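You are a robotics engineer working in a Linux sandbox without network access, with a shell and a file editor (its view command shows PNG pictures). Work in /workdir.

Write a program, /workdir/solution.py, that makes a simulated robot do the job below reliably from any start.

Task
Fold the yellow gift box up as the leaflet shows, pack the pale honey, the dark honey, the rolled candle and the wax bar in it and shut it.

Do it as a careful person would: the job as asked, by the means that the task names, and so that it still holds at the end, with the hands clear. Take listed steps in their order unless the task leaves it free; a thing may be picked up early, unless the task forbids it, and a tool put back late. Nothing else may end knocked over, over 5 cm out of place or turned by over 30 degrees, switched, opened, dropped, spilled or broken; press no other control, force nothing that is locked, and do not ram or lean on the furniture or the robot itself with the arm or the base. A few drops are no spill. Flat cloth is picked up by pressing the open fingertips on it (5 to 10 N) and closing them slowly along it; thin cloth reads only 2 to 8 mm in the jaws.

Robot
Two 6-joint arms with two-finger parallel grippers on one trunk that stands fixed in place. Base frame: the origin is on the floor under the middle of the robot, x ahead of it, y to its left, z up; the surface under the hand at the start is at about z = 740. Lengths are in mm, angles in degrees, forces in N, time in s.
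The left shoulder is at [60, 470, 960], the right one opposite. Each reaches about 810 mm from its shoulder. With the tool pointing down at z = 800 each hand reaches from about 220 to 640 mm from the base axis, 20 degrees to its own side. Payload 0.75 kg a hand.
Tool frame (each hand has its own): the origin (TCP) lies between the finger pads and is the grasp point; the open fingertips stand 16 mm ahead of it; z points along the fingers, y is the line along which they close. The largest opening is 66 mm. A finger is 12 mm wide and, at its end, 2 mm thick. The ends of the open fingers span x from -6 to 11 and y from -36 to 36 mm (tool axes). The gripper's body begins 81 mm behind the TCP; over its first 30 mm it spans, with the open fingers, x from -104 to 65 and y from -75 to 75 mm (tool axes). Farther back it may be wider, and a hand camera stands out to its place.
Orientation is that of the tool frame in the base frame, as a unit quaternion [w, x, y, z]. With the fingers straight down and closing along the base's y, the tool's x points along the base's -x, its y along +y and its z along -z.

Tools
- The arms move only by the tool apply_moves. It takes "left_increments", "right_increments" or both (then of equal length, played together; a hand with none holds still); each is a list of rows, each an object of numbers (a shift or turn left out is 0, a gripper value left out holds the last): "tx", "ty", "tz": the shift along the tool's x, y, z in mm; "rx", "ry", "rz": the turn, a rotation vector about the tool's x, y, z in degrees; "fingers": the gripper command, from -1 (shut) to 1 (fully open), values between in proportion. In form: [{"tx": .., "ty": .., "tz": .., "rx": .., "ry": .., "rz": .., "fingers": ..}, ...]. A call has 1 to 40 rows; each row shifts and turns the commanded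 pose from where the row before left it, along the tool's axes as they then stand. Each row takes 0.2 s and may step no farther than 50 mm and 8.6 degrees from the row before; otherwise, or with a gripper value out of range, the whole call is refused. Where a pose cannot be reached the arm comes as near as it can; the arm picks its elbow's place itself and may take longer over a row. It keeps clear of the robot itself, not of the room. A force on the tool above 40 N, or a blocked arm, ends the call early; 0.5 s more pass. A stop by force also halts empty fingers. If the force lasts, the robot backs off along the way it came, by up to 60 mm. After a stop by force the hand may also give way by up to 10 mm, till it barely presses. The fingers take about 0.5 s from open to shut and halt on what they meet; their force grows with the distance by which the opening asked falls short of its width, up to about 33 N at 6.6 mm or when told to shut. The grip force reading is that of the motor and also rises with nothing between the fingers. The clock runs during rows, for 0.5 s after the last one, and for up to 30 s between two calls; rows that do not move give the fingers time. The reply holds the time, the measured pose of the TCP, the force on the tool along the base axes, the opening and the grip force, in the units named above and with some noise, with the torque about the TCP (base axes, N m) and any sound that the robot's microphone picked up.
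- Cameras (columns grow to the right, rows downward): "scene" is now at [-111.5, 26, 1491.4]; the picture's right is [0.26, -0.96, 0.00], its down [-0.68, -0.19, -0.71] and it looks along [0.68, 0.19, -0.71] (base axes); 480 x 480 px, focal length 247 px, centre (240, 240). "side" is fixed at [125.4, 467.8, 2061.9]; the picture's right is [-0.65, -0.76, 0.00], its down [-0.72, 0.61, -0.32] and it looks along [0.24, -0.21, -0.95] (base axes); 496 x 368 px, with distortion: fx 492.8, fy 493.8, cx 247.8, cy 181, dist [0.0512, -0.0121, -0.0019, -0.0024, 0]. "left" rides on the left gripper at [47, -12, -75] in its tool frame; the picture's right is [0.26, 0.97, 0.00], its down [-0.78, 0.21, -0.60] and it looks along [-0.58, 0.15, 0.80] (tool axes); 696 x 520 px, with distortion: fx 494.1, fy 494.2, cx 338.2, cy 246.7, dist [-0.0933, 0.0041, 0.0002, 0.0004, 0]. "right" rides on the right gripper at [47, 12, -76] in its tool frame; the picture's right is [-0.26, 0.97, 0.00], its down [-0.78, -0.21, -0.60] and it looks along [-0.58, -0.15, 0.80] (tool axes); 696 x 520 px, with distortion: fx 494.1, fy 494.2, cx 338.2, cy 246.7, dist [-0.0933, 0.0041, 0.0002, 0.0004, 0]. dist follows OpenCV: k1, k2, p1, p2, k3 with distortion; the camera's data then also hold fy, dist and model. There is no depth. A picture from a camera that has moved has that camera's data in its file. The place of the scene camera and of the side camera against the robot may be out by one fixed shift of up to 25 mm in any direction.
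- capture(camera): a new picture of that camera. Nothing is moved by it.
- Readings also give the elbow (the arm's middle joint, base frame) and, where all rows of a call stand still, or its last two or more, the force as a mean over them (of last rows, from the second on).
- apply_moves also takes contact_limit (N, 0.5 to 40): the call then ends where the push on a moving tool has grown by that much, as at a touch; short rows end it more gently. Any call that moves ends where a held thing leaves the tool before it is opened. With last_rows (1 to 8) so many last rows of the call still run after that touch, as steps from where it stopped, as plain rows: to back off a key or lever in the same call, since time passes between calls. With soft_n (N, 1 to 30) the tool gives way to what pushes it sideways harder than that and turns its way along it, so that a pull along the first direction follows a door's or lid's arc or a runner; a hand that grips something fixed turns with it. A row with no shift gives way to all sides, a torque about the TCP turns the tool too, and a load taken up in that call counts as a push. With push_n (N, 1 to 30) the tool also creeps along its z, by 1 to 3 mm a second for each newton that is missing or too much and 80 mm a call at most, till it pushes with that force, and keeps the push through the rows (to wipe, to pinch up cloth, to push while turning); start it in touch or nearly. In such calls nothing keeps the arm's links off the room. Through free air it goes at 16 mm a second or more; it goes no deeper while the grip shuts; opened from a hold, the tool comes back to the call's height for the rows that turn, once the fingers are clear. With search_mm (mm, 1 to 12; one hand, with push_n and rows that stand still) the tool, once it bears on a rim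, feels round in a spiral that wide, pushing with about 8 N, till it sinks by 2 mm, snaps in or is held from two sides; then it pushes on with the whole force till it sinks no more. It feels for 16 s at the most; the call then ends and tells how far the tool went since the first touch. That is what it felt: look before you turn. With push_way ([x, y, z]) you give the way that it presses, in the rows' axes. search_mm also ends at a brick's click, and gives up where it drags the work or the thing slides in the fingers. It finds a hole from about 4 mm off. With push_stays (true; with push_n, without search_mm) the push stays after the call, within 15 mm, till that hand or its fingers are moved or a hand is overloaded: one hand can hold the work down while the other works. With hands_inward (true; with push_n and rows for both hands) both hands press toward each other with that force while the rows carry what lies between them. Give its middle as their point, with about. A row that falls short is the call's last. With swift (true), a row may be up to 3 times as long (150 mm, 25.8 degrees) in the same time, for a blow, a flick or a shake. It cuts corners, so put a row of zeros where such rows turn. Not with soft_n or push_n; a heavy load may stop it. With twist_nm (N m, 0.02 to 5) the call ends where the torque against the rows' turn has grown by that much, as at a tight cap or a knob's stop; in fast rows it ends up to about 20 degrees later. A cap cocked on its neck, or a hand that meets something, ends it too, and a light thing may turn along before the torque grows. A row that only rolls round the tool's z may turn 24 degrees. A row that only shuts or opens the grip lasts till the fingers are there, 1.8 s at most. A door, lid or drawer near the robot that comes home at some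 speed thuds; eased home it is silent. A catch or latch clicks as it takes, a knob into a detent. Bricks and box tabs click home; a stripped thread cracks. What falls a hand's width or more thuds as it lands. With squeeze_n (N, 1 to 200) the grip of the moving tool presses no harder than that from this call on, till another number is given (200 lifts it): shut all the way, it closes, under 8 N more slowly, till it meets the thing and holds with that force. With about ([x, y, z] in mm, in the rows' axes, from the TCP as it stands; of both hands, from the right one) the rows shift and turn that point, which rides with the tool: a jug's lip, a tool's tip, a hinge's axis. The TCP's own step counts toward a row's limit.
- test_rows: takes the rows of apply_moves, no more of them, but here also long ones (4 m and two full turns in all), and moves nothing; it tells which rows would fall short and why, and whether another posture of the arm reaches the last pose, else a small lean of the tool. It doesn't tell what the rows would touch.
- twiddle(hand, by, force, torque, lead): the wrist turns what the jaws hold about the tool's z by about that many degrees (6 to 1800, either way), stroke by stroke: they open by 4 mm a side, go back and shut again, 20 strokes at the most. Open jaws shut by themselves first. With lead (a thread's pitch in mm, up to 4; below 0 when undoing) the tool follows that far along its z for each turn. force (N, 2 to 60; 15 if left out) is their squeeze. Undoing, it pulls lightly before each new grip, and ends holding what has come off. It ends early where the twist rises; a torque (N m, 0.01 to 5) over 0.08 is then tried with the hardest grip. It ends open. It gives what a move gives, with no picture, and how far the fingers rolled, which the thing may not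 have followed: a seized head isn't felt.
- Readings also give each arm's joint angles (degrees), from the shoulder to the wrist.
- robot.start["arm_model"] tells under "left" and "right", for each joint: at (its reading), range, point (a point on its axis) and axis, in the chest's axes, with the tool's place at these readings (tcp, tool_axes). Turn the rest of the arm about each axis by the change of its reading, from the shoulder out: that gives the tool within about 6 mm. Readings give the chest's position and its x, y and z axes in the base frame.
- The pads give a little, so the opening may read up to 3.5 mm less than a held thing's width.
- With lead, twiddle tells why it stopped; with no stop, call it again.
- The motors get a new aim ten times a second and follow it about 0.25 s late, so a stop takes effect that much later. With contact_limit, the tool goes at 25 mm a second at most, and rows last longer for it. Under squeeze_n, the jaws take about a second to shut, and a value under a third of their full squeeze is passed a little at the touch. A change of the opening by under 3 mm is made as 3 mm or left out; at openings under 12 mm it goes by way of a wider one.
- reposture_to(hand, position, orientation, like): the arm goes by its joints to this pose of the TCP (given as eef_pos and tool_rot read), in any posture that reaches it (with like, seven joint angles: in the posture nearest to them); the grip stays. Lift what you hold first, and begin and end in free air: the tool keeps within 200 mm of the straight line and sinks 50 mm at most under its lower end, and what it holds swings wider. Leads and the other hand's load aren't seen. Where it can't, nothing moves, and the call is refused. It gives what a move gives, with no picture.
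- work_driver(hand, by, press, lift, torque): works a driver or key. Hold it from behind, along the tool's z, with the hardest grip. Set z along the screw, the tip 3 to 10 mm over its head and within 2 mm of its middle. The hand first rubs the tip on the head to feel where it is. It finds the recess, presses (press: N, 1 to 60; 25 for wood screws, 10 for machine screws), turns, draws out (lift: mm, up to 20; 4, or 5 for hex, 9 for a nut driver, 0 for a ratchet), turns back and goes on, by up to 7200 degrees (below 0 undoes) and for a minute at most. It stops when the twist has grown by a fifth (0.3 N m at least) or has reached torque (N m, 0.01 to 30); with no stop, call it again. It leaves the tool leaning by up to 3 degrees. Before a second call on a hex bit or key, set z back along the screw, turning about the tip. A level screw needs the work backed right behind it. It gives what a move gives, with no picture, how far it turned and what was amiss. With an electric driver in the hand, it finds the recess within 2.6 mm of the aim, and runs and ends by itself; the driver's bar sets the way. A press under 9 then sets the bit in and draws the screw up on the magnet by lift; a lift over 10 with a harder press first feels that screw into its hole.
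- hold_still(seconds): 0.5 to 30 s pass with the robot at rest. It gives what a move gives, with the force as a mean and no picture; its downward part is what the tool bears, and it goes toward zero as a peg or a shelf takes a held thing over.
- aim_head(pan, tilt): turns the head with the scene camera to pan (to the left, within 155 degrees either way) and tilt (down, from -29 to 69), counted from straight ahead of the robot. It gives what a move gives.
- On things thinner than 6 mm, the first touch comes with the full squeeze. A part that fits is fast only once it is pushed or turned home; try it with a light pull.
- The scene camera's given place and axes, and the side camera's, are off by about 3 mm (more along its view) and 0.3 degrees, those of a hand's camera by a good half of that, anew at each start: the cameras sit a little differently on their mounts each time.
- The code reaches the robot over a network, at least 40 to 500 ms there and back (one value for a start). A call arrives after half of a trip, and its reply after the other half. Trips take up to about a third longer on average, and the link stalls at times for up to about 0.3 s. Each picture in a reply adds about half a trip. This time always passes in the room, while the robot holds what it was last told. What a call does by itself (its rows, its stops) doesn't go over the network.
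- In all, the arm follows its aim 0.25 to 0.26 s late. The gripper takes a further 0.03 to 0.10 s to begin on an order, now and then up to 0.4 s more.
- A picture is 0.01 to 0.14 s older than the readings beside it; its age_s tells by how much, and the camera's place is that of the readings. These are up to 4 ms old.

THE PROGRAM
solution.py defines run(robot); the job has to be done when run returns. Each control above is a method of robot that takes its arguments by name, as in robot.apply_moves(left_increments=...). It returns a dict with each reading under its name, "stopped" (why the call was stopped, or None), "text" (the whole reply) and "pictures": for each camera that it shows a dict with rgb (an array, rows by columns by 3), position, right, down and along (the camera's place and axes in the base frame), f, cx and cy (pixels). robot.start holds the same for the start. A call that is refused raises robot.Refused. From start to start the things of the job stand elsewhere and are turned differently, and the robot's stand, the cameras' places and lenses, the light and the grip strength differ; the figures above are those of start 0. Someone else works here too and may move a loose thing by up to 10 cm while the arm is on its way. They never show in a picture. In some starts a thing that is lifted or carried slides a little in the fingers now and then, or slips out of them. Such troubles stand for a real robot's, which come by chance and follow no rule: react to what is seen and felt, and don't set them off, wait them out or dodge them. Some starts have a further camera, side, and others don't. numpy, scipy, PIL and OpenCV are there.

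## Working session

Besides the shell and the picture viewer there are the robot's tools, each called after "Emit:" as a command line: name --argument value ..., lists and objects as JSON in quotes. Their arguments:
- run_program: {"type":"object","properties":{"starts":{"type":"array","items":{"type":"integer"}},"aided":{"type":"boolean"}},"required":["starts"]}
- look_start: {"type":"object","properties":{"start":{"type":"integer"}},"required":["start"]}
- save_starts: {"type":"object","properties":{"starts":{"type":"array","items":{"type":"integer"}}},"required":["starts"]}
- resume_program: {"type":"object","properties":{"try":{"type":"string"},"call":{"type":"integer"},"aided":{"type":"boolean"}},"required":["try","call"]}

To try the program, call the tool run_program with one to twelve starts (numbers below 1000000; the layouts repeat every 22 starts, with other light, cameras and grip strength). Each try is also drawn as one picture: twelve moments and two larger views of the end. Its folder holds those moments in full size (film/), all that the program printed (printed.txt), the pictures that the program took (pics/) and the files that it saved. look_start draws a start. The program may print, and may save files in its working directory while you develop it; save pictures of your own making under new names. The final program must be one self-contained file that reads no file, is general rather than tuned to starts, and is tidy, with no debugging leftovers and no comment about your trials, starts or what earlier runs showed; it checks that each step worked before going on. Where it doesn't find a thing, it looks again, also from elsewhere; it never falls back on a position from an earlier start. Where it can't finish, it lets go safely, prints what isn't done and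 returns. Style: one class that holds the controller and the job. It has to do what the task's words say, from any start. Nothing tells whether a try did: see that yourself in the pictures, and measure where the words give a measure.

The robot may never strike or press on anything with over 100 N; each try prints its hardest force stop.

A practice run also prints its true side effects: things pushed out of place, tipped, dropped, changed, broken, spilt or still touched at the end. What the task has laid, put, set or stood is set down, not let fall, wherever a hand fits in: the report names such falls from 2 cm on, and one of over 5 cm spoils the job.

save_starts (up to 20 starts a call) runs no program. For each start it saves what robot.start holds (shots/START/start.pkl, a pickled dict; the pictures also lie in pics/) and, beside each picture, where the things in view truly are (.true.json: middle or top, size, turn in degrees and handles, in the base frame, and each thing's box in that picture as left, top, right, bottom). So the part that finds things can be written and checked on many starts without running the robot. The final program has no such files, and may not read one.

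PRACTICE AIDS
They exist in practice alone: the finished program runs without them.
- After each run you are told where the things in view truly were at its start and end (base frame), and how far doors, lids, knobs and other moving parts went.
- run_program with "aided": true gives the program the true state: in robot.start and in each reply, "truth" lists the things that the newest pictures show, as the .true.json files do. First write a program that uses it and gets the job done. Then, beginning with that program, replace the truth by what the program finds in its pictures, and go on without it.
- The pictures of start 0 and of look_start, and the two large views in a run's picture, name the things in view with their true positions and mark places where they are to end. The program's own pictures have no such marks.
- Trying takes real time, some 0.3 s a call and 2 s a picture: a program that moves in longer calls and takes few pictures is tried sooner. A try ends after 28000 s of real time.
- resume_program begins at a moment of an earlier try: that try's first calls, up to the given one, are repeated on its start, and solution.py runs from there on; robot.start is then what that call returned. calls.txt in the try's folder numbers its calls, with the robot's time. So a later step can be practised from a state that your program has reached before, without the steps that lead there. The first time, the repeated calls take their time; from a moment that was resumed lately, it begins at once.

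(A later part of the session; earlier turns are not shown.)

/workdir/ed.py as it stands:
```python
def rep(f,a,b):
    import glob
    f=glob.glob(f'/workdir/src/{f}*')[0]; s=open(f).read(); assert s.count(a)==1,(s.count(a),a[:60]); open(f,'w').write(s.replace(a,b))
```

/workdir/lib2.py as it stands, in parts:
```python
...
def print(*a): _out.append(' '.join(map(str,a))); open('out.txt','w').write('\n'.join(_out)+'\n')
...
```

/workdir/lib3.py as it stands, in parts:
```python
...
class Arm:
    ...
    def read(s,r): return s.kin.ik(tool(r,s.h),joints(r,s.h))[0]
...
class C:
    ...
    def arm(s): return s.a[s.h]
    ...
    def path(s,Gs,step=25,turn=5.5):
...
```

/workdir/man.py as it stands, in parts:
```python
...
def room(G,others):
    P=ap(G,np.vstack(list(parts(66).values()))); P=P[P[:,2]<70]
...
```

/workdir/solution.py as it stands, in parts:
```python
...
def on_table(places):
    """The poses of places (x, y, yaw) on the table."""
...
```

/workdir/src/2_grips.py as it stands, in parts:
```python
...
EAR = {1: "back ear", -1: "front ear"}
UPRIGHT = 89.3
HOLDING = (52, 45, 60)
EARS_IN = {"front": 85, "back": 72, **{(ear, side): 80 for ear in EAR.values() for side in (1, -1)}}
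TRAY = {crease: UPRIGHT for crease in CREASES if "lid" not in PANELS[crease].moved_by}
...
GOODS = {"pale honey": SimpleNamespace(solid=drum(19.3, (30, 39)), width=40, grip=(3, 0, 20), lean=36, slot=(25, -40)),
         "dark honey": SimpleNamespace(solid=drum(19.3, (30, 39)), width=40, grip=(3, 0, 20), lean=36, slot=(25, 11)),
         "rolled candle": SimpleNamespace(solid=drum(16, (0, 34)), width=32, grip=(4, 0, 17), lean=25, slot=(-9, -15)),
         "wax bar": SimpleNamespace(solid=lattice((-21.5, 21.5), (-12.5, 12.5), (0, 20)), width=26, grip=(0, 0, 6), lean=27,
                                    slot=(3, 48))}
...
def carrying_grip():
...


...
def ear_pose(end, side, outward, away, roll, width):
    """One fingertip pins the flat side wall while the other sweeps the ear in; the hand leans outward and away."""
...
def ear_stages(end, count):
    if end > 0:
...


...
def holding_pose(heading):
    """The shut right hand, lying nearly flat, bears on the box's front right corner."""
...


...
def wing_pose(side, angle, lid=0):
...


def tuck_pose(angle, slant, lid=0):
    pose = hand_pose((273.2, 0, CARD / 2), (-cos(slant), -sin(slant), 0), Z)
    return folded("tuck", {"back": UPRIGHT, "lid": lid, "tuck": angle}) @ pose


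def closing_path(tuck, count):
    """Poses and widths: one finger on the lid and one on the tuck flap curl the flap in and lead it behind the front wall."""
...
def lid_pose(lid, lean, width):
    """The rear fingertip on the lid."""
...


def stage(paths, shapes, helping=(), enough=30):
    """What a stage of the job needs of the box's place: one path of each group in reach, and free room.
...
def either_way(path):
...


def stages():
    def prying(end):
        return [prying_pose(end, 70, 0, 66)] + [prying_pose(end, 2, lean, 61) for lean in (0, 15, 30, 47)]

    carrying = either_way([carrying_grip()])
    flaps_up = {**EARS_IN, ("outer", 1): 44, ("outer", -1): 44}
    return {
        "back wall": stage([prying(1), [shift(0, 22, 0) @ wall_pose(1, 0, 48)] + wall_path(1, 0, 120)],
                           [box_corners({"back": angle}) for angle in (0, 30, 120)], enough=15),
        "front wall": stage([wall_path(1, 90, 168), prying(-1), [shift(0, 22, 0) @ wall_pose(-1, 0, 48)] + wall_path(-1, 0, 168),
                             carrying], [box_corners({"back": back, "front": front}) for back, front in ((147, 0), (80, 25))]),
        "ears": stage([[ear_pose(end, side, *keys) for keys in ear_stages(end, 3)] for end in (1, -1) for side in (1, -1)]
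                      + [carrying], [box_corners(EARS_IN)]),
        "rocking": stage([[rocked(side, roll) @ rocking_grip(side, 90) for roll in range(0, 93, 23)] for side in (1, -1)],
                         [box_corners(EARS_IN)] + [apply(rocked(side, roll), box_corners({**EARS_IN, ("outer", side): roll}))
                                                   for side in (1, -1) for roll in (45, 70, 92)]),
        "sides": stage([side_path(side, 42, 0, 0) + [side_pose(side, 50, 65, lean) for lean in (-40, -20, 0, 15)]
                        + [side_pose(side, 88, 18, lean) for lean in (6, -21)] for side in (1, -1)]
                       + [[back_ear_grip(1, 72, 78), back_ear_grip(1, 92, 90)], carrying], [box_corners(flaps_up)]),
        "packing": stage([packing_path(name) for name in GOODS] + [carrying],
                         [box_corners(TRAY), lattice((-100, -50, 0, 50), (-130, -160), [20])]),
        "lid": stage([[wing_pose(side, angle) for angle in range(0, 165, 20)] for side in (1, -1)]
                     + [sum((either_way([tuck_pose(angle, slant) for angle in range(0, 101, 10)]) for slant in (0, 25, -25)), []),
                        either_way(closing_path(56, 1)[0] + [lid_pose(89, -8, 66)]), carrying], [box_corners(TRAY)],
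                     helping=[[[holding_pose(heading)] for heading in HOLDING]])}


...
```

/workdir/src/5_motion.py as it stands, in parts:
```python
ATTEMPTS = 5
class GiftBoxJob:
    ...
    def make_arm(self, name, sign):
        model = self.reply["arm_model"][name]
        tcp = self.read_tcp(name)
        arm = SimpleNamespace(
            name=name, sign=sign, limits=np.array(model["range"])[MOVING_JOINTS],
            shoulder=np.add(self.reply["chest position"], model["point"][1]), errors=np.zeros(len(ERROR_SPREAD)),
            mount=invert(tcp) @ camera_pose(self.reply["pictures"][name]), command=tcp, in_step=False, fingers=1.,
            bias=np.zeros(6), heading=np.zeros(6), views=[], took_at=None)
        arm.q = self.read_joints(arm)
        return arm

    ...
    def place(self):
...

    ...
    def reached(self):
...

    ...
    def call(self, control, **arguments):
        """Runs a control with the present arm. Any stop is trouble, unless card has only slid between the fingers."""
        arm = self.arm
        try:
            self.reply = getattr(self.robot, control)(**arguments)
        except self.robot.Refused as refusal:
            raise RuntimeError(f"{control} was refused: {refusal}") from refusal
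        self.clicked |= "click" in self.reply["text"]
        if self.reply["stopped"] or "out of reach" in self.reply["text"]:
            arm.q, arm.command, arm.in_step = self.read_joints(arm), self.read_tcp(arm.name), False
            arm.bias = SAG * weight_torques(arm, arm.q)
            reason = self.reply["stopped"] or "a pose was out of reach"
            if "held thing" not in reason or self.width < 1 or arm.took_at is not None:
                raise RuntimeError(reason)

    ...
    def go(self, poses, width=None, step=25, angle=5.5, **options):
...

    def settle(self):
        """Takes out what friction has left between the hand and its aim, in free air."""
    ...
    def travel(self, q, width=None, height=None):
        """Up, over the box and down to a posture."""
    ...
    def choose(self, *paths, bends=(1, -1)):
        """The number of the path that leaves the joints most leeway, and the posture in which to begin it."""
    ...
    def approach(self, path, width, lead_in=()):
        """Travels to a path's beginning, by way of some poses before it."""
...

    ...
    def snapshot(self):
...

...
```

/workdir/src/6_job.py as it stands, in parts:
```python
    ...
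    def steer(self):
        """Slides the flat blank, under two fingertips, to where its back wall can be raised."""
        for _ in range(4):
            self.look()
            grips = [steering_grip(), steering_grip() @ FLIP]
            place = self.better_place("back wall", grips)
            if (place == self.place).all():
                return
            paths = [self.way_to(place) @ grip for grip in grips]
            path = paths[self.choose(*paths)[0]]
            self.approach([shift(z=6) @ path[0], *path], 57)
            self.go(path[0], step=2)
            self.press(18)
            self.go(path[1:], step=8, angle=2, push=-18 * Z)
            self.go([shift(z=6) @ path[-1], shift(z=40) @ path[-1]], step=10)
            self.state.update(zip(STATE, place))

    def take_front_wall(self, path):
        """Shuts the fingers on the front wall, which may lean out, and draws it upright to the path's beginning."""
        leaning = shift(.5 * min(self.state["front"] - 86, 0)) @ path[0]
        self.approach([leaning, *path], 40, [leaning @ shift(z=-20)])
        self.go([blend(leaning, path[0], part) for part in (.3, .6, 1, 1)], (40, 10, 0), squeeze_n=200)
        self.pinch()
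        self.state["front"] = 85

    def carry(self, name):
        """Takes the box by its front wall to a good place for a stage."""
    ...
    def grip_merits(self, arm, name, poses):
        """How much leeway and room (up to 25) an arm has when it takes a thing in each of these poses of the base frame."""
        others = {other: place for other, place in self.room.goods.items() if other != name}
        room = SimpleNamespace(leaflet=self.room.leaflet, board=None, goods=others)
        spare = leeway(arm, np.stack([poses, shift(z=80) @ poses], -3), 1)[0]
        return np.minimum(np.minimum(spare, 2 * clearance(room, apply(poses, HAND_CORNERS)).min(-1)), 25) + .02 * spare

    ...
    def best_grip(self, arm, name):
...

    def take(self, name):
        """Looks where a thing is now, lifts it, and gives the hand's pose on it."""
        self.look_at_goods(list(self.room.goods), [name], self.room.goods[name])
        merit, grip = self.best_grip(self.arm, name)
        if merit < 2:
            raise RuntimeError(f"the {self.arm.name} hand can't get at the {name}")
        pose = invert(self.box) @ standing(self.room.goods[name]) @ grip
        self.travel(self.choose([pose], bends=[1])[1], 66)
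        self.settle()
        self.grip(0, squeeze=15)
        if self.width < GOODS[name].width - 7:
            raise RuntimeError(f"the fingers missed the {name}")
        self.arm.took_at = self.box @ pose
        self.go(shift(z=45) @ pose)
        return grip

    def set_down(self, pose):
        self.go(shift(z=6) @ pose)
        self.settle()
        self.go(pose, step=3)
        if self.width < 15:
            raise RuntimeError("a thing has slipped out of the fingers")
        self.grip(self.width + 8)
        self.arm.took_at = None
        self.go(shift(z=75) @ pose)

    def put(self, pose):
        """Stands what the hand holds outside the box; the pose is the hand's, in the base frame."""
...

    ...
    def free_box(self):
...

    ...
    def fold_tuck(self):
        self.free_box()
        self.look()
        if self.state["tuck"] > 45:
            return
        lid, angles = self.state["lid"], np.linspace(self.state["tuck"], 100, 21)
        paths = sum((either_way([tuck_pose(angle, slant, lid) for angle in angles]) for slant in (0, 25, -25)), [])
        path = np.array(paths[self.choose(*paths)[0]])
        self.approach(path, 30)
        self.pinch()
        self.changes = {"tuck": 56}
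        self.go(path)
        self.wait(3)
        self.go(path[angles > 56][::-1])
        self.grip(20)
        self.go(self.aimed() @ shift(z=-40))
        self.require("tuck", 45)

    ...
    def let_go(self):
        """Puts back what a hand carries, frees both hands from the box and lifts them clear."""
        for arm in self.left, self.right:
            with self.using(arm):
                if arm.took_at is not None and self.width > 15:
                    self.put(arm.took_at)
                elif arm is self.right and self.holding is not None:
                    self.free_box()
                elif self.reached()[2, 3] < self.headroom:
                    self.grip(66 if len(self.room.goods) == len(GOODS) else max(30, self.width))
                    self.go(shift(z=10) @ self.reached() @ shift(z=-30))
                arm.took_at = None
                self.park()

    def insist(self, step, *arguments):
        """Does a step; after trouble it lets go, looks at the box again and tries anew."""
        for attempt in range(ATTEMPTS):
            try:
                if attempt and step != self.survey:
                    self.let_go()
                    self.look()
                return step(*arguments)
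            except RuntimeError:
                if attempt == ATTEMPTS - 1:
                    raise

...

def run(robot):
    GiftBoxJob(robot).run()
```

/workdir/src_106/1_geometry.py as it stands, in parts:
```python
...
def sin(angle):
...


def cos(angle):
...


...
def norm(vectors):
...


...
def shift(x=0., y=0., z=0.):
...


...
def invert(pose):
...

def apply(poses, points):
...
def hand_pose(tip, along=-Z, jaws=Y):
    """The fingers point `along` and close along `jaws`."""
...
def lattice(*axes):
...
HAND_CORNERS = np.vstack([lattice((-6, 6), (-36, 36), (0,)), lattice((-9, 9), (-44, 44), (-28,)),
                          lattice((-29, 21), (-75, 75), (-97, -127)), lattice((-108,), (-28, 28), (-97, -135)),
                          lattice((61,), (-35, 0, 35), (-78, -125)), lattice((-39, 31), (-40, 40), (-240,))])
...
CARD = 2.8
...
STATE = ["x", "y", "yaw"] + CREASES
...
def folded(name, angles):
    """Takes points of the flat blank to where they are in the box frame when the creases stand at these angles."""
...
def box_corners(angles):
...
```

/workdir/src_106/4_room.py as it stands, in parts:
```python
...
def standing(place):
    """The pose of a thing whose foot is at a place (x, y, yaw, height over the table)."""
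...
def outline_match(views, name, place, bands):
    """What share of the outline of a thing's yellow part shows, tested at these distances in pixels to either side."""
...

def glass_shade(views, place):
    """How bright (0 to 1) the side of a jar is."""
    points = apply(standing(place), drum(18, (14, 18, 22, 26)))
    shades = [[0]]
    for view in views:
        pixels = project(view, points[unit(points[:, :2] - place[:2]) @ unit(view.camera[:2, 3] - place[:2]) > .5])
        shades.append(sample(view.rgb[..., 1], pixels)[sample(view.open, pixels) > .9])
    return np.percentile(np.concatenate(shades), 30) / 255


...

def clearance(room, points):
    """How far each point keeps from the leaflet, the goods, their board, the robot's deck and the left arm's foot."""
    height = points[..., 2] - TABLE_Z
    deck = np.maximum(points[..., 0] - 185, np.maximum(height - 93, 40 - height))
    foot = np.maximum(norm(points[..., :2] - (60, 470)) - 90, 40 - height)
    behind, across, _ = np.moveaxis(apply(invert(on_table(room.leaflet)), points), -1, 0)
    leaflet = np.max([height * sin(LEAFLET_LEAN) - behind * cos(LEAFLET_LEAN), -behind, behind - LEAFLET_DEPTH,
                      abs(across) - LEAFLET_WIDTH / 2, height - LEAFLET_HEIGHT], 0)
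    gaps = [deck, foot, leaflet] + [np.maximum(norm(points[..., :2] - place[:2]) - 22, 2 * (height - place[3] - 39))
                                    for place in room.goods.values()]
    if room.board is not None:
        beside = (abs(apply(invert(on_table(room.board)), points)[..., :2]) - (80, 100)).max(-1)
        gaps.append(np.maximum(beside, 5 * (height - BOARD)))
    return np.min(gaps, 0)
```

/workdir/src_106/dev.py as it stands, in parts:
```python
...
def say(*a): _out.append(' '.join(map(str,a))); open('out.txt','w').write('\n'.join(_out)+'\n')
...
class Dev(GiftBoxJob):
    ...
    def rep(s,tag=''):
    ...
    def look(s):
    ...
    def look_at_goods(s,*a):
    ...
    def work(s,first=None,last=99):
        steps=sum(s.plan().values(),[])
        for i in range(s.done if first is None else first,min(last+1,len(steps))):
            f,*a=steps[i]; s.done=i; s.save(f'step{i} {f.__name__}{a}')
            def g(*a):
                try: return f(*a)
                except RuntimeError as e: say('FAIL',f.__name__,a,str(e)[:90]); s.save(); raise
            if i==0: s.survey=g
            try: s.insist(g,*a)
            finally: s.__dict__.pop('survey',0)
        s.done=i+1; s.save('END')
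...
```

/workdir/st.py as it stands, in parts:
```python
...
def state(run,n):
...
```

```bash
cd /workdir && cat > e1.py <<'E'
from ed import rep
# tuck: hand goes forward so that the box stays
rep(2,'''def tuck_pose(angle, slant, lid=0):
    pose = hand_pose((273.2, 0, CARD / 2), (-cos(slant), -sin(slant), 0), Z)
    return folded("tuck", {"back": UPRIGHT, "lid": lid, "tuck": angle}) @ pose''',
'''def tuck_pose(angle, slant, lid=0):
    """Holds the tuck flap; the lid bends along a little."""
    pose = hand_pose((273.2, 0, CARD / 2), (-cos(slant), -sin(slant), 0), Z)
    return shift(-.05 * angle) @ folded("tuck", {"back": UPRIGHT, "lid": lid + .06 * angle, "tuck": angle}) @ pose''')
rep(6,'''        leaning = shift(.5 * min(self.state["front"] - 86, 0)) @ path[0]
        self.approach([leaning, *path], 40, [leaning @ shift(z=-20)])
''','''        leaning = shift(.5 * min(self.state["front"] - 86, 0)) @ path[0]
        self.approach([leaning, *path], 40, self.off_front_wall(leaning, 20)[::-1])
''')
rep(6,'''    def take_front_wall(self, path):''','''    def off_front_wall(self, grip, length):
        """The way straight back from a grip on the front wall, and round the tuck flap if that is folded."""
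        if self.state["tuck"] < 20:
            return [grip @ shift(z=-length)]
        return [grip @ shift(z=-48), shift(-30) @ grip @ shift(z=-75)]

    def take_front_wall(self, path):''')
rep(6,'''            path = paths[self.choose(*paths)[0]]
            self.take_front_wall(path)
            self.go([*shift(z=1) @ path, path[-1]], step=12, angle=3)
            self.grip(30)
            self.go(path[-1] @ shift(z=-40))
            self.state.update(zip(STATE, place))
''','''            path = paths[self.choose(*paths)[0]]
            self.take_front_wall(path)
            self.go([*shift(z=1) @ path, path[-1]], step=12, angle=3)
            self.state.update(zip(STATE, place))
            self.grip(30)
            self.go(self.off_front_wall(path[0], 40))
''')
rep(2,'''                     helping=[[[holding_pose(heading)] for heading in HOLDING]])}''','''                     helping=[[[holding_pose(heading)] for heading in HOLDING]]),
        "lid": stage([sum((either_way([tuck_pose(angle, slant) for angle in range(0, 101, 10)]) for slant in (0, 25, -25)), []),
                      either_way(closing_path(56, 1)[0] + [lid_pose(89, -8, 66)]), carrying], [box_corners(TRAY)])}''')
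rep(2,'''        "lid": stage([[wing_pose(side, angle) for angle in range(0, 165, 20)] for side in (1, -1)]
                     + [sum((either_way([tuck_pose(angle, slant) for angle in range(0, 101, 10)]) for slant in (0, 25, -25)), []),
                        either_way(closing_path(56, 1)[0] + [lid_pose(89, -8, 66)]), carrying], [box_corners(TRAY)],
                     helping=''','''        "wings": stage([[wing_pose(side, angle) for angle in range(0, 165, 20)] for side in (1, -1)] + [carrying],
                       [box_corners(TRAY)], helping=''')
# take with a last look
rep(6,'''        self.look_at_goods(list(self.room.goods), [name], self.room.goods[name])
        merit, grip = self.best_grip(self.arm, name)
        if merit < 2:
            raise RuntimeError(f"the {self.arm.name} hand can't get at the {name}")
        pose = invert(self.box) @ standing(self.room.goods[name]) @ grip
        self.travel(self.choose([pose], bends=[1])[1], 66)
        self.settle()
''','''        goods = self.room.goods
        for again in range(4):
            before = goods[name]
            self.look_at_goods(list(goods), [name], before)
            merit, grip = self.best_grip(self.arm, name)
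            if merit < 2:
                raise RuntimeError(f"the {self.arm.name} hand can't get at the {name}")
            pose = invert(self.box) @ standing(goods[name]) @ grip
            self.travel(self.choose([pose @ HOVER, pose], bends=[1])[1], 66)
            if (again and norm((goods[name] - before)[:2]) < 4) or still_there(self.snapshot(), name, goods[name]):
                break
        else:
            raise RuntimeError(f"the {name} doesn't stay in its place")
        self.go([pose @ shift(z=-10), pose])
        self.settle()
''')
rep(6,"np.stack([poses, shift(z=80) @ poses], -3)","np.stack([poses, shift(z=80) @ poses, poses @ HOVER], -3)")
rep(6,'''        return np.minimum(np.minimum(spare, 2 * clearance(room, apply(poses, HAND_CORNERS)).min(-1)), 25) + .02 * spare''',
'''        corners = apply(poses, HAND_CORNERS)
        gaps = np.minimum(clearance(room, corners), gap_to_tray(apply(invert(self.box), corners)))
        return np.minimum(np.minimum(spare, 2 * gaps.min(-1)), 25) + .02 * spare''')
rep(2,"UPRIGHT = 89.3\n","UPRIGHT = 89.3\nHOVER = shift(z=-70)\n")
rep(4,'''def glass_shade(''','''def still_there(view, name, place):
    """Whether a close view shows a thing within a few millimetres of its place."""
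    nearby = place + lattice((-4, 0, 4), (-4, 0, 4), [0], (-2, 2))
    return max(outline_match([view], name, spot, (4, 8, 14)) for spot in nearby) > .45


def glass_shade(''')
rep(4,'''def clearance(room, points):''','''def gap_to_tray(points):
    """How far points of the box frame keep from the folded box and its upright lid."""
    blocks = ((0, 0, 0), (60, 96, 66)), ((80, 0, 0), (26, 138, 232))
    return np.min([(abs(points - middle) - half).max(-1) for middle, half in blocks], 0)


def clearance(room, points):''')
# slips: remember where the thing left the fingers
rep(6,'''        self.arm.took_at = self.box @ pose
''','''        self.arm.took = name, self.box @ pose
''')
rep(6,"        self.arm.took_at = None\n        self.go(shift(z=75)","        self.arm.took = None\n        self.go(shift(z=75)")
rep(6,'''                if arm.took_at is not None and self.width > 15:
                    self.put(arm.took_at)
''','''                if arm.took and self.width > 15:
                    self.put(arm.took[1])
                elif arm.took:
                    self.room.goods[arm.took[0]][:2] = (self.box @ self.reached())[:2, 3]
''')
rep(6,"                arm.took_at = None\n","                arm.took = None\n")
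rep(5,"took_at=None","took=None")
rep(5,"or arm.took_at is not None:","or arm.took:")
# plan with stages
s=open('src/6_job.py').read()
a=s.index("    def insist(");b=s.index("def run(robot)")
s=s[:a]+'''    def insist(self, stage_name, step, *arguments):
        """Does a step; after trouble it lets go, looks at the box again, sets it right and tries anew."""
        for attempt in range(ATTEMPTS):
            try:
                if attempt and self.right.views:
                    self.let_go()
                    self.look()
                    if stage_name and self.state["lid"] < 15:
                        self.carry(stage_name)
                return step(*arguments)
            except RuntimeError:
                if attempt == ATTEMPTS - 1:
                    raise

    def plan(self):
        """The parts of the job: what each is about, the stage for which the box is first carried to a place, and the steps."""
        return [
            ("finding the things", None, [(self.survey,)]),
            ("the front and back walls", None, [(self.steer,), (self.raise_wall, 1), (self.raise_wall, -1)]),
            ("the ears", "ears", [(self.fold_ear, end, side) for end in (-1, 1) for side in (-1, 1)]),
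            ("the outer side walls", "rocking", [(self.rock, -1), (self.rock, 1)]),
            ("the inner side walls", "sides", [(self.seat_back,), (self.lock_side, 1), (self.lock_side, -1),
                                               (self.square_side, -1), (self.square_side, 1), (self.look,)]),
            ("packing", "packing", [(self.pack, name) for name in GOODS]),
            ("the lid's wings", "wings", [(self.fold_wing, -1), (self.fold_wing, 1), (self.free_box,), (self.look,)]),
            ("shutting the lid", "lid", [(self.fold_tuck,), (self.shut_lid,), (self.press_lid,)])]

    def run(self):
        plan = self.plan()
        try:
            while plan:
                _, stage_name, steps = plan[0]
                if stage_name:
                    self.insist(None, self.carry, stage_name)
                for step in steps:
                    self.insist(stage_name, *step)
                del plan[0]
        except RuntimeError as trouble:
            print(f"Stopped, because {trouble}. Not done: {', '.join(part for part, _, _ in plan)}.")
            with suppress(RuntimeError):
                self.let_go()


'''+s[b:]
s=s.replace("if attempt and self.right.views:","if attempt and step != self.survey:")
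open('src/6_job.py','w').write(s)
s=open('src/dev.py').read()
s=s.replace("steps=sum(s.plan().values(),[])","steps=sum(([(None,s.carry,n)]*bool(n)+[(n,*x) for x in xs] for _,n,xs in s.plan()),[])")
s=s.replace("f,*a=steps[i]","n,f,*a=steps[i]").replace("s.insist(g,*a)","s.insist(n,g,*a)")
s+='''_st=still_there
def still_there(view,name,place):
    r=_st(view,name,place); say('STILL',name,r,'%.2f'%max(outline_match([view],name,p,(4,8,14)) for p in place+lattice((-4,0,4),(-4,0,4),[0],(-2,2)))); return r
'''
open('src/dev.py','w').write(s)
rep(6,'''        self.free_box()
        self.look()
        if self.state["tuck"] > 45:''','''        if self.state["tuck"] > 45:''')
E
python3 e1.py; sed -i 's/^def say(\*a): _out.append(.*map(str,a)))$/&\nstill_there=lambda *a:True/' dryjob.txt; tail -7 dryjob.txt | cut -c1-80; ./mk < dryjob.txt; time timeout 560 python3 dry.py "range(20)" 2>&1 | grep -v '^$' | cut -c1-260
```

```text
        P=np.vstack([apply(tip_at(s.arm,q),HAND_CORNERS) for q in ps]); P=P[(P[:
def say(*a): _out.append(' '.join(map(str,a)))
still_there=lambda *a:True
def job(robot):
    j=Dry(robot)
    try: j.work()
    finally: say('DRY',' '.join(j.pl),j.low,*[l for l in _out if l.startswith('F
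0 ok 508 1165 DRY 355,290,4 m30| 395,290,-16 420,325,-22 m29| 440,325,-12 m30| 430,335,-20 m27| 420,270,10 m30| Rp Rr Rw 385,255,12 m30| 445,270,26 m30| (14, 7, [198, 295, 766]) 
; 1 ok 509 1173 DRY 430,295,22 m30| 455,305,2 430,350,-18 m29| 440,350,-12 m30| 430,335,-20 m28| 425,270,10 m30| Rp Rr Rw 385,255,12 m30| 445,275,26 m30| (17, 20, [198, 14, 849]) 
; 2 ok 479 1106 DRY 330,385,4 m30| 405,385,-14 m28| 425,385,-8 m30| 450,415,-8 m27| 460,390,28 m30| Rr Rw 380,255,18 m30| 440,255,30 m30| (8, 7, [193, 326, 772]) 
; 3 ok 445 1034 DRY 300,380,-4 m30| 405,380,-14 m27| 425,380,-8 m30| 445,390,-12 m27| 445,335,20 m30| 385,255,12 m30| 445,270,26 m30| (8, 7, [193, 321, 771]) 
; 4 ok 484 1120 DRY m30| 430,295,-4 420,325,-22 m29| 440,325,-12 m30| 430,335,-20 m27| 425,270,10 m30| Rr Rw 385,255,12 m30| 445,270,26 m30| (14, 7, [198, 295, 766]) 
; 5 ok 491 1132 DRY 300,285,12 m30| 395,285,-16 420,325,-22 m29| 440,325,-12 m30| 430,335,-20 m27| 420,270,10 m30| Rr Rw 385,255,12 m30| 445,270,26 m30| (14, 7, [198, 295, 766]) 
; 6 ok 448 1037 DRY m29| 390,350,-18 360,450,-4 m30| 395,450,0 m30| 450,415,-8 m28| 455,390,28 m30| 370,260,20 m30| 440,260,30 m30| (-9, 7, [176, 348, 790]) 
; 7 ok 491 1130 DRY 365,280,6 m30| 420,280,-8 420,325,-22 m29| 440,325,-12 m30| 430,335,-20 m28| 420,270,10 m30| Rr Rw 385,255,12 m30| 445,270,26 m30| (14, 7, [199, 295, 766]) 
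; 8 ok 500 1155 DRY m24| 385,210,-20 420,325,-22 m29| 440,325,-12 m30| 430,335,-20 m27| 420,270,10 m30| Rp Rr Rw 385,255,12 m30| 445,270,26 m30| (13, 21, [198, -94, 834]) 
; 9 ok 526 1215 DRY 415,195,42 m30| 480,230,6 420,325,-22 m29| 440,325,-12 m30| 430,335,-20 m28| 430,270,10 m30| Rp Rd Rr Rw 385,255,12 m30| 445,275,26 m30| (14, 7, [198, 295, 766]) 
; 10 ok 509 1172 DRY 400,265,14 m30| 435,275,-4 420,325,-22 m29| 440,325,-12 m30| 430,335,-20 m27| 425,270,10 m30| Rp Rd Rr 385,255,12 m30| 445,270,26 m30| (14, 7, [198, 295, 766]) 
; 11 ok 526 1216 DRY 305,145,-6 m30| 385,185,-20 420,325,-22 m29| 440,325,-12 m30| 430,335,-20 m28| 420,270,10 m30| Rp Rd Rr Rw 385,255,12 m30| 445,275,26 m30| (14, 7, [198, 295, 766]) 
; 12 ok 508 1172 DRY 325,285,-4 m30| 385,285,-20 420,325,-22 m29| 440,325,-12 m30| 430,335,-20 m28| 425,270,10 m30| Rd Rr Rw 385,255,12 m30| 445,275,26 m30| (14, 7, [199, 295, 766]) 
; 13 ok 445 1030 DRY 330,400,6 m30| 410,390,-12 m27| 425,390,-8 m30| 450,415,-8 m27| 460,390,28 m30| 380,255,18 m30| 440,255,30 m30| (13, 7, [197, 327, 767]) 
; 14 ok 457 1066 DRY 310,405,16 m30| 435,420,-2 360,450,-4 m30| 395,450,0 m30| 455,445,-4 m27| 465,405,30 m30| 350,285,14 m26| 445,285,26 m30| (-9, 7, [176, 348, 790]) 
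; 15 ok 472 1090 DRY 285,170,-14 m15| 425,405,-6 m23| m30| 450,430,-6 m27| 415,390,28 m30| Rr Rw 370,260,20 m30| 440,260,30 m30| (10, 2, [614, 373, 863]) 
; 16 ok 509 1179 DRY 370,250,34 m30| 465,275,4 420,325,-22 m29| 440,325,-12 m30| 430,335,-20 m27| 420,270,10 m30| Rp Rd Rw 385,255,12 m30| 445,270,26 m30| (14, 7, [198, 295, 766]) 
; 17 ok 499 1153 DRY m24| 425,300,-6 420,325,-22 m29| 440,325,-12 m30| 430,335,-20 m28| 425,270,10 m30| Rd Rr Rw 385,255,12 m30| 445,275,26 m30| (14, 7, [198, 295, 766]) 
; 18 ok 501 1158 DRY m30| 460,245,2 420,325,-22 m28| 440,325,-12 m30| 430,335,-20 m28| 420,270,10 m30| Rd Rr Rw 385,255,12 m30| 445,275,26 m30| (14, 7, [198, 295, 766]) 
; 19 ok 492 1136 DRY 300,215,-6 m30| 440,370,0 360,450,-4 m30| 395,450,0 m30| 455,470,0 m27| 445,415,32 m30| Rr Rw 370,260,20 m30| 440,260,30 m30| (-9, 7, [176, 348, 790]) 
; 
real	5m49.585s
user	5m10.674s
sys	0m36.836s
```

```bash
cd /workdir && cat > e1.py <<'E'
from ed import rep
rep(2,'''    carrying = either_way([carrying_grip()])
''','''    def sweeping(end, side):
        keys = ear_stages(end, 3)
        leaving = shift(0, -10 * side, 20) @ ear_pose(end, side, *keys[-1, :3], 8)
        return [ear_pose(end, side, *key) for key in keys] + [leaving]

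    carrying = either_way([carrying_grip()])
''')
rep(2,'''stage([[ear_pose(end, side, *keys) for keys in ear_stages(end, 3)] for end in (1, -1) for side in (1, -1)]
                      + [carrying], [box_corners(EARS_IN)]),''','''stage([sweeping(end, side) for end in (1, -1) for side in (1, -1)] + [carrying], [box_corners(EARS_IN)]),''')
E
python3 e1.py; sed -i 's/s.low=min(s.low,(round(c.min()),s.done,P\[c.argmin()\].astype(int).tolist()))/s.low=min(s.low,(round(c.min()),s.done,P[c.argmin()].astype(int).tolist(),[f.name for f in traceback.extract_stack()][-4:-1]))/' dryjob.txt; ./mk < dryjob.txt; time timeout 560 python3 dry.py "[2,6,14]" 2>&1 | grep -v '^$' | cut -c1-260
```

```text
2 ok 479 1106 DRY 330,385,4 m30| 405,385,-14 m28| 425,385,-8 m30| 450,415,-8 m27| 460,390,28 m30| Rr Rw 380,255,18 m30| 440,255,30 m30| (8, 7, [193, 326, 772], ['fold_ear', 'sweep_ear', 'go']) 
; 6 ok 449 1036 DRY m29| 390,350,-18 360,460,-2 m30| 395,460,0 m30| 455,470,0 m27| 485,425,32 m30| 370,260,20 m30| 440,260,30 m30| (-7, 7, [176, 355, 786], ['fold_ear', 'sweep_ear', 'go']) 
; 14 ok 458 1062 DRY 310,405,16 m30| 435,420,-2 360,460,-2 m30| 395,460,0 m30| 455,470,0 m27| 455,415,32 m30| 350,285,14 m26| 445,285,26 m30| (-7, 7, [176, 355, 787], ['fold_ear', 'sweep_ear', 'go']) 
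; 
real	0m51.220s
user	0m45.622s
sys	0m5.468s
```

```bash
cd /workdir && cat > t1.py <<'E'
import runpy; globals().update(runpy.run_path('solution.py'))
for key in list(ear_stages(1,2))+[(8,27,60,8),(10,25,86,8),(10,25,87,36),(8,25,76,66),(8,25,76,8)]:
    for off in ((0,0,0),(6,12,0)):
        P=apply(on_table((360,460,-2))@shift(*off)@ear_pose(1,-1,*key),HAND_CORNERS); h=P[:,2]-740
        d=np.maximum(P[:,0]-185,np.maximum(h-93,40-h)); print(key,off,round(d.min()),P[d.argmin()],end=' | ')
    print()
for key in list(ear_stages(-1,2))+[(2,18,60,8)]:
        P=apply(on_table((360,460,-2))@ear_pose(-1,-1,*key),HAND_CORNERS); h=P[:,2]-740
        d=np.maximum(P[:,0]-185,np.maximum(h-93,40-h)); print(key,round(d.min()),P[d.argmin()])
E
python3 t1.py
```

```text
[46. -3.  5. 66.] (0, 0, 0) 140 [325.3 279.2 833.2] | [46. -3.  5. 66.] (6, 12, 0) 147 [331.8 291.  833.2] | 
[46.  -1.5  8.5 46.5] (0, 0, 0) 126 [311.2 253.8 849. ] | [46.  -1.5  8.5 46.5] (6, 12, 0) 133 [317.6 265.6 849. ] | 
[46.  0. 12. 27.] (0, 0, 0) 113 [297.8 248.9 842. ] | [46.  0. 12. 27.] (6, 12, 0) 119 [304.2 260.7 842. ] | 
[44.  11.  24.  25.5] (0, 0, 0) 87 [272.2 304.7 888.7] | [44.  11.  24.  25.5] (6, 12, 0) 94 [278.6 316.5 888.7] | 
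[42. 22. 36. 24.] (0, 0, 0) 54 [239.2 309.4 859.8] | [42. 22. 36. 24.] (6, 12, 0) 61 [245.6 321.2 859.8] | 
[34. 25. 45. 28.] (0, 0, 0) 45 [230.1 328.2 849.7] | [34. 25. 45. 28.] (6, 12, 0) 52 [236.5 340.  849.7] | 
[26. 28. 54. 32.] (0, 0, 0) 37 [221.9 343.8 836.7] | [26. 28. 54. 32.] (6, 12, 0) 43 [228.3 355.6 836.7] | 
[17.  27.5 57.  49. ] (0, 0, 0) 41 [225.6 365.4 836.7] | [17.  27.5 57.  49. ] (6, 12, 0) 47 [232.  377.2 836.7] | 
[ 8. 27. 60. 66.] (0, 0, 0) 44 [229.2 385.1 833.1] | [ 8. 27. 60. 66.] (6, 12, 0) 51 [235.6 396.9 833.1] | 
(8, 27, 60, 8) (0, 0, 0) 30 [214.8 362.1 822.8] | (8, 27, 60, 8) (6, 12, 0) 36 [221.2 373.9 822.8] | 
(10, 25, 86, 8) (0, 0, 0) 26 [211.2 307.7 818.3] | (10, 25, 86, 8) (6, 12, 0) 33 [217.7 319.4 818.3] | 
(10, 25, 87, 36) (0, 0, 0) 28 [212.7 319.3 820.9] | (10, 25, 87, 36) (6, 12, 0) 34 [219.1 331.1 820.9] | 
(8, 25, 76, 66) (0, 0, 0) 34 [218.7 357.8 828.3] | (8, 25, 76, 66) (6, 12, 0) 40 [225.1 369.5 828.3] | 
(8, 25, 76, 8) (0, 0, 0) 26 [211.  330.7 821.3] | (8, 25, 76, 8) (6, 12, 0) 32 [217.4 342.5 821.3] | 
[36. -2.  4. 66.] 40 [224.6 243.1 833.3]
[36.   0.   8.  46.5] 51 [236.3 249.  841.8]
[36.  2. 12. 27.] 64 [248.6 271.2 824.4]
[34.5  9.  21.  26.5] 76 [261.4 285.3 844.6]
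[33. 16. 30. 26.] 77 [262.3 220.  812.8]
[27.5 19.  40.  27. ] 79 [263.6 235.9 834.1]
[22. 22. 50. 28.] 83 [267.7 254.9 853. ]
[12. 20. 55. 47.] 76 [260.6 286.5 868.5]
[ 2. 18. 60. 66.] 68 [252.7 324.6 874.8]
(2, 18, 60, 8) 81 [266.1 299.5 869.3]
```

```bash
cd /workdir && cat > e1.py <<'E'
from ed import rep
rep(2,'''    def sweeping(end, side):
        keys = ear_stages(end, 3)
        leaving = shift(0, -10 * side, 20) @ ear_pose(end, side, *keys[-1, :3], 8)
        return [ear_pose(end, side, *key) for key in keys] + [leaving]

''','')
rep(2,'''stage([sweeping(end, side) for end in (1, -1) for side in (1, -1)] + [carrying], [box_corners(EARS_IN)]),''','''stage([[ear_pose(end, side, *keys) for keys in ear_stages(end, 3)] for end in (1, -1) for side in (1, -1)]
                      + [carrying], [box_corners(EARS_IN)]),''')
E
python3 e1.py; sed -i 's/ATTEMPTS=2/ATTEMPTS=3/' full.txt; ./mk < full.txt; rm -rf src_108; cp -r src src_108; df -h . | tail -1
```

```text
/dev/vda        252G   14G   68G  17% /
```

Emit:
run_program --starts '[0,1,3,4,6,8,11,14,15,19]' --aided true

```text
start 0: the program ran to its end; ended at 1076 s after 414 calls; force stops 1, the hardest at 43 N; side effects: none; picture: runs/108_start0/film.png
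truly, at the start (base frame, mm): yellow gift box middle [401.0, 294.0, 741.0], turned -104.0 degrees; pale honey middle [479.0, -148.0, 767.0], turned 146.0 degrees; yellow gift box inside top [405.0, 293.0, 743.0], turned -104.0 degrees; dark honey middle [413.0, -103.0, 767.0], turned 146.0 degrees; rolled candle middle [536.0, -65.0, 765.0], turned 146.0 degrees; wax bar middle [469.0, -20.0, 758.0], turned -124.0 degrees; yellow gift box right outer wall middle [370.0, 173.0, 741.0], turned to -0.0 degrees (shut 90.0, open 0.0); yellow gift box right front ear middle [288.0, 204.0, 741.0], turned to -0.0 degrees (shut 90.0, open 0.0); honey gift fittings board middle [474.0, -84.0, 744.0], turned 146.0 degrees; yellow gift box right wall top middle [361.0, 139.0, 741.0], turned to 0.0 degrees (shut 90.0, open 0.0); yellow gift box front wall middle [316.0, 316.0, 741.0], turned to 0.0 degrees (shut 90.0, open 0.0); yellow gift box right back ear middle [456.0, 161.0, 741.0], turned to 0.0 degrees (shut 90.0, open 0.0); yellow gift box right inner wall middle [353.0, 106.0, 741.0], turned to 0.0 degrees (shut 90.0, open 0.0); yellow gift box back wall middle [486.0, 272.0, 741.0], turned to -0.0 degrees (shut 90.0, open 0.0); yellow gift box left front ear middle [345.0, 427.0, 741.0], turned to -0.0 degrees (shut 90.0, open 0.0); yellow gift box left outer wall middle [432.0, 415.0, 741.0], turned to -0.0 degrees (shut 90.0, open 0.0)
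truly, at the end (base frame, mm): yellow gift box middle [563.0, 552.0, 741.0], turned -100.0 degrees; pale honey middle [479.0, -148.0, 767.0], turned 146.0 degrees; yellow gift box inside top [566.0, 552.0, 743.0], turned -100.0 degrees; dark honey middle [413.0, -103.0, 767.0], turned 146.0 degrees; rolled candle middle [536.0, -65.0, 765.0], turned 146.0 degrees; wax bar middle [469.0, -20.0, 758.0], turned -124.0 degrees; yellow gift box right inner wall middle [535.0, 403.0, 789.0], turned to 57.6 degrees (shut 90.0, open 0.0); yellow gift box right lid wing middle [602.0, 438.0, 860.0], turned to 0.3 degrees (shut 90.0, open 0.0); yellow gift box right wall top middle [534.0, 398.0, 757.0], turned to 35.4 degrees (shut 90.0, open 0.0); yellow gift box right front ear middle [515.0, 469.0, 772.0], turned to 87.8 degrees (shut 90.0, open 0.0); yellow gift box right back ear middle [578.0, 456.0, 772.0], turned to 84.4 degrees (shut 90.0, open 0.0); yellow gift box right outer wall middle [540.0, 430.0, 748.0], turned to 11.5 degrees (shut 90.0, open 0.0); yellow gift box lid middle [621.0, 542.0, 859.0], turned to -0.1 degrees (shut 90.0, open 0.0); yellow gift box tuck flap middle [623.0, 542.0, 942.0], turned to 0.0 degrees (shut 90.0, open 0.0); yellow gift box front wall middle [507.0, 563.0, 773.0], turned to 89.3 degrees (shut 90.0, open 0.0); yellow gift box back wall middle [619.0, 542.0, 773.0], turned to 88.8 degrees (shut 90.0, open 0.0)
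truly, parts that move: yellow gift box right outer wall turns from 90 (shut) to 0 (open) degrees: -0 at the start, -0 to 82.8 on the way, 11.5 at the end; yellow gift box right front ear turns from 90 (shut) to 0 (open) degrees: -0 at the start, -12.9 to 156.8 on the way, 87.8 at the end; yellow gift box right wall top turns from 90 (shut) to 0 (open) degrees: 0 at the start, -0.2 to 95.6 on the way, 35.4 at the end; yellow gift box front wall turns from 90 (shut) to 0 (open) degrees: 0 at the start, 0 to 148.6 on the way, 89.3 at the end; yellow gift box right back ear turns from 90 (shut) to 0 (open) degrees: 0 at the start, -13.1 to 153.9 on the way, 84.4 at the end; yellow gift box right inner wall turns from 90 (shut) to 0 (open) degrees: 0 at the start, -0.4 to 105.6 on the way, 57.6 at the end; yellow gift box back wall turns from 90 (shut) to 0 (open) degrees: -0 at the start, -0 to 148.2 on the way, 88.8 at the end; yellow gift box left front ear turns from 90 (shut) to 0 (open) degrees: -0 at the start, -27.8 to 152.2 on the way, 89.5 at the end

start 1: the program did not end by itself; ended at 551 s after 260 calls; force stops 0; side effects: none; picture: runs/108_start1/film.png
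truly, at the start (base frame, mm): yellow gift box middle [454.0, 288.0, 741.0], turned -70.0 degrees; pale honey middle [541.0, -100.0, 767.0], turned 132.0 degrees; yellow gift box inside top [457.0, 289.0, 743.0], turned -70.0 degrees; dark honey middle [487.0, -41.0, 767.0], turned 132.0 degrees; rolled candle middle [615.0, -33.0, 765.0], turned 132.0 degrees; wax bar middle [561.0, 27.0, 758.0], turned -138.0 degrees; honey gift fittings board middle [551.0, -37.0, 744.0], turned 132.0 degrees; yellow gift box front wall middle [371.0, 258.0, 741.0], turned to 0.0 degrees (shut 90.0, open 0.0); yellow gift box left front ear middle [333.0, 366.0, 741.0], turned to -0.0 degrees (shut 90.0, open 0.0); yellow gift box right front ear middle [411.0, 150.0, 741.0], turned to -0.0 degrees (shut 90.0, open 0.0); yellow gift box right inner wall middle [519.0, 105.0, 741.0], turned to 0.0 degrees (shut 90.0, open 0.0); yellow gift box left outer wall middle [411.0, 405.0, 741.0], turned to -0.0 degrees (shut 90.0, open 0.0); yellow gift box right outer wall middle [496.0, 170.0, 741.0], turned to -0.0 degrees (shut 90.0, open 0.0); yellow gift box right wall top middle [508.0, 137.0, 741.0], turned to 0.0 degrees (shut 90.0, open 0.0); yellow gift box left wall top middle [399.0, 438.0, 741.0], turned to 0.0 degrees (shut 90.0, open 0.0); yellow gift box back wall middle [536.0, 318.0, 741.0], turned to -0.0 degrees (shut 90.0, open 0.0)
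truly, at the end (base frame, mm): yellow gift box middle [475.0, 346.0, 741.0], turned -107.0 degrees; pale honey middle [541.0, -100.0, 767.0], turned 132.0 degrees; yellow gift box inside top [479.0, 344.0, 743.0], turned -107.0 degrees; dark honey middle [487.0, -41.0, 767.0], turned 132.0 degrees; rolled candle middle [615.0, -33.0, 765.0], turned 132.0 degrees; wax bar middle [561.0, 26.0, 758.0], turned -138.0 degrees; yellow gift box tuck flap middle [579.0, 313.0, 935.0], turned to -0.0 degrees (shut 90.0, open 0.0); yellow gift box front wall middle [419.0, 363.0, 773.0], turned to 86.9 degrees (shut 90.0, open 0.0); yellow gift box lid middle [558.0, 320.0, 855.0], turned to -0.4 degrees (shut 90.0, open 0.0); yellow gift box left front ear middle [470.0, 443.0, 773.0], turned to 85.9 degrees (shut 90.0, open 0.0); yellow gift box right front ear middle [416.0, 268.0, 773.0], turned to 86.2 degrees (shut 90.0, open 0.0); yellow gift box left lid wing middle [589.0, 420.0, 856.0], turned to 0.1 degrees (shut 90.0, open 0.0); yellow gift box right lid wing middle [527.0, 219.0, 856.0], turned to 0.1 degrees (shut 90.0, open 0.0); yellow gift box left inner wall middle [524.0, 506.0, 809.0], turned to 1.1 degrees (shut 90.0, open 0.0); yellow gift box left wall top middle [517.0, 482.0, 786.0], turned to 1.1 degrees (shut 90.0, open 0.0); yellow gift box right inner wall middle [424.0, 180.0, 803.0], turned to 1.0 degrees (shut 90.0, open 0.0)
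truly, parts that move: yellow gift box front wall turns from 90 (shut) to 0 (open) degrees: 0 at the start, 0 to 147.1 on the way, 86.9 at the end; yellow gift box left front ear turns from 90 (shut) to 0 (open) degrees: -0 at the start, -23.8 to 151.9 on the way, 85.9 at the end; yellow gift box right front ear turns from 90 (shut) to 0 (open) degrees: -0 at the start, -11 to 156 on the way, 86.2 at the end; yellow gift box right inner wall turns from 90 (shut) to 0 (open) degrees: 0 at the start, 0 to 1.1 on the way, 1 at the end; yellow gift box left outer wall turns from 90 (shut) to 0 (open) degrees: -0 at the start, -0 to 84 on the way, 41.5 at the end; yellow gift box right outer wall turns from 90 (shut) to 0 (open) degrees: -0 at the start, -0 to 77.3 on the way, 37.2 at the end; yellow gift box right wall top turns from 90 (shut) to 0 (open) degrees: 0 at the start, 0 to 1.2 on the way, 0.9 at the end; yellow gift box left wall top turns from 90 (shut) to 0 (open) degrees: 0 at the start, 0 to 9.4 on the way, 1.1 at the end

start 3: the program ran to its end; ended at 1289 s after 547 calls; force stops 0; side effects: none; picture: runs/108_start3/film.png
truly, at the start (base frame, mm): yellow gift box middle [286.0, 341.0, 741.0], turned -94.0 degrees; pale honey middle [434.0, -50.0, 767.0], turned -141.0 degrees; yellow gift box inside top [290.0, 341.0, 743.0], turned -94.0 degrees; dark honey middle [372.0, -100.0, 767.0], turned -141.0 degrees; rolled candle middle [372.0, 28.0, 765.0], turned -141.0 degrees; wax bar middle [309.0, -22.0, 758.0], turned -51.0 degrees; honey gift fittings board middle [372.0, -36.0, 744.0], turned -141.0 degrees; yellow gift box back wall middle [374.0, 335.0, 741.0], turned to -0.0 degrees (shut 90.0, open 0.0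); yellow gift box lid middle [460.0, 330.0, 741.0], turned to -0.0 degrees (shut 90.0, open 0.0); yellow gift box left lid wing middle [467.0, 435.0, 741.0], turned to 0.0 degrees (shut 90.0, open 0.0); yellow gift box left back ear middle [380.0, 450.0, 741.0], turned to 0.0 degrees (shut 90.0, open 0.0); yellow gift box right lid wing middle [454.0, 225.0, 741.0], turned to 0.0 degrees (shut 90.0, open 0.0); yellow gift box right back ear middle [365.0, 221.0, 741.0], turned to 0.0 degrees (shut 90.0, open 0.0); yellow gift box tuck flap middle [543.0, 325.0, 741.0], turned to -0.0 degrees (shut 90.0, open 0.0); yellow gift box right inner wall middle [274.0, 147.0, 741.0], turned to 0.0 degrees (shut 90.0, open 0.0); yellow gift box left outer wall middle [294.0, 466.0, 741.0], turned to -0.0 degrees (shut 90.0, open 0.0)
truly, at the end (base frame, mm): yellow gift box middle [449.0, 259.0, 741.0], turned -64.0 degrees; pale honey middle [491.0, 228.0, 762.0], turned 1.0 degrees; yellow gift box inside top [453.0, 261.0, 743.0], turned -64.0 degrees; dark honey middle [467.0, 277.0, 762.0], turned -42.0 degrees; rolled candle middle [444.0, 240.0, 760.0], turned -99.0 degrees; wax bar middle [429.0, 300.0, 753.0], turned 27.0 degrees; yellow gift box left wall top middle [410.0, 340.0, 805.0], turned to 85.1 degrees (shut 90.0, open 0.0); yellow gift box lid middle [449.0, 259.0, 803.0], turned to 90.1 degrees (shut 90.0, open 0.0); yellow gift box left lid wing middle [414.0, 332.0, 780.0], turned to 92.8 degrees (shut 90.0, open 0.0); yellow gift box left front ear middle [381.0, 326.0, 772.0], turned to 89.5 degrees (shut 90.0, open 0.0); yellow gift box left inner wall middle [411.0, 336.0, 774.0], turned to 94.2 degrees (shut 90.0, open 0.0); yellow gift box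 left outer wall middle [408.0, 343.0, 773.0], turned to 89.6 degrees (shut 90.0, open 0.0); yellow gift box tuck flap middle [401.0, 235.0, 774.0], turned to 89.6 degrees (shut 90.0, open 0.0); yellow gift box front wall middle [398.0, 234.0, 773.0], turned to 89.2 degrees (shut 90.0, open 0.0); yellow gift box left back ear middle [437.0, 353.0, 771.0], turned to 89.5 degrees (shut 90.0, open 0.0); yellow gift box right wall top middle [489.0, 178.0, 805.0], turned to 89.5 degrees (shut 90.0, open 0.0)
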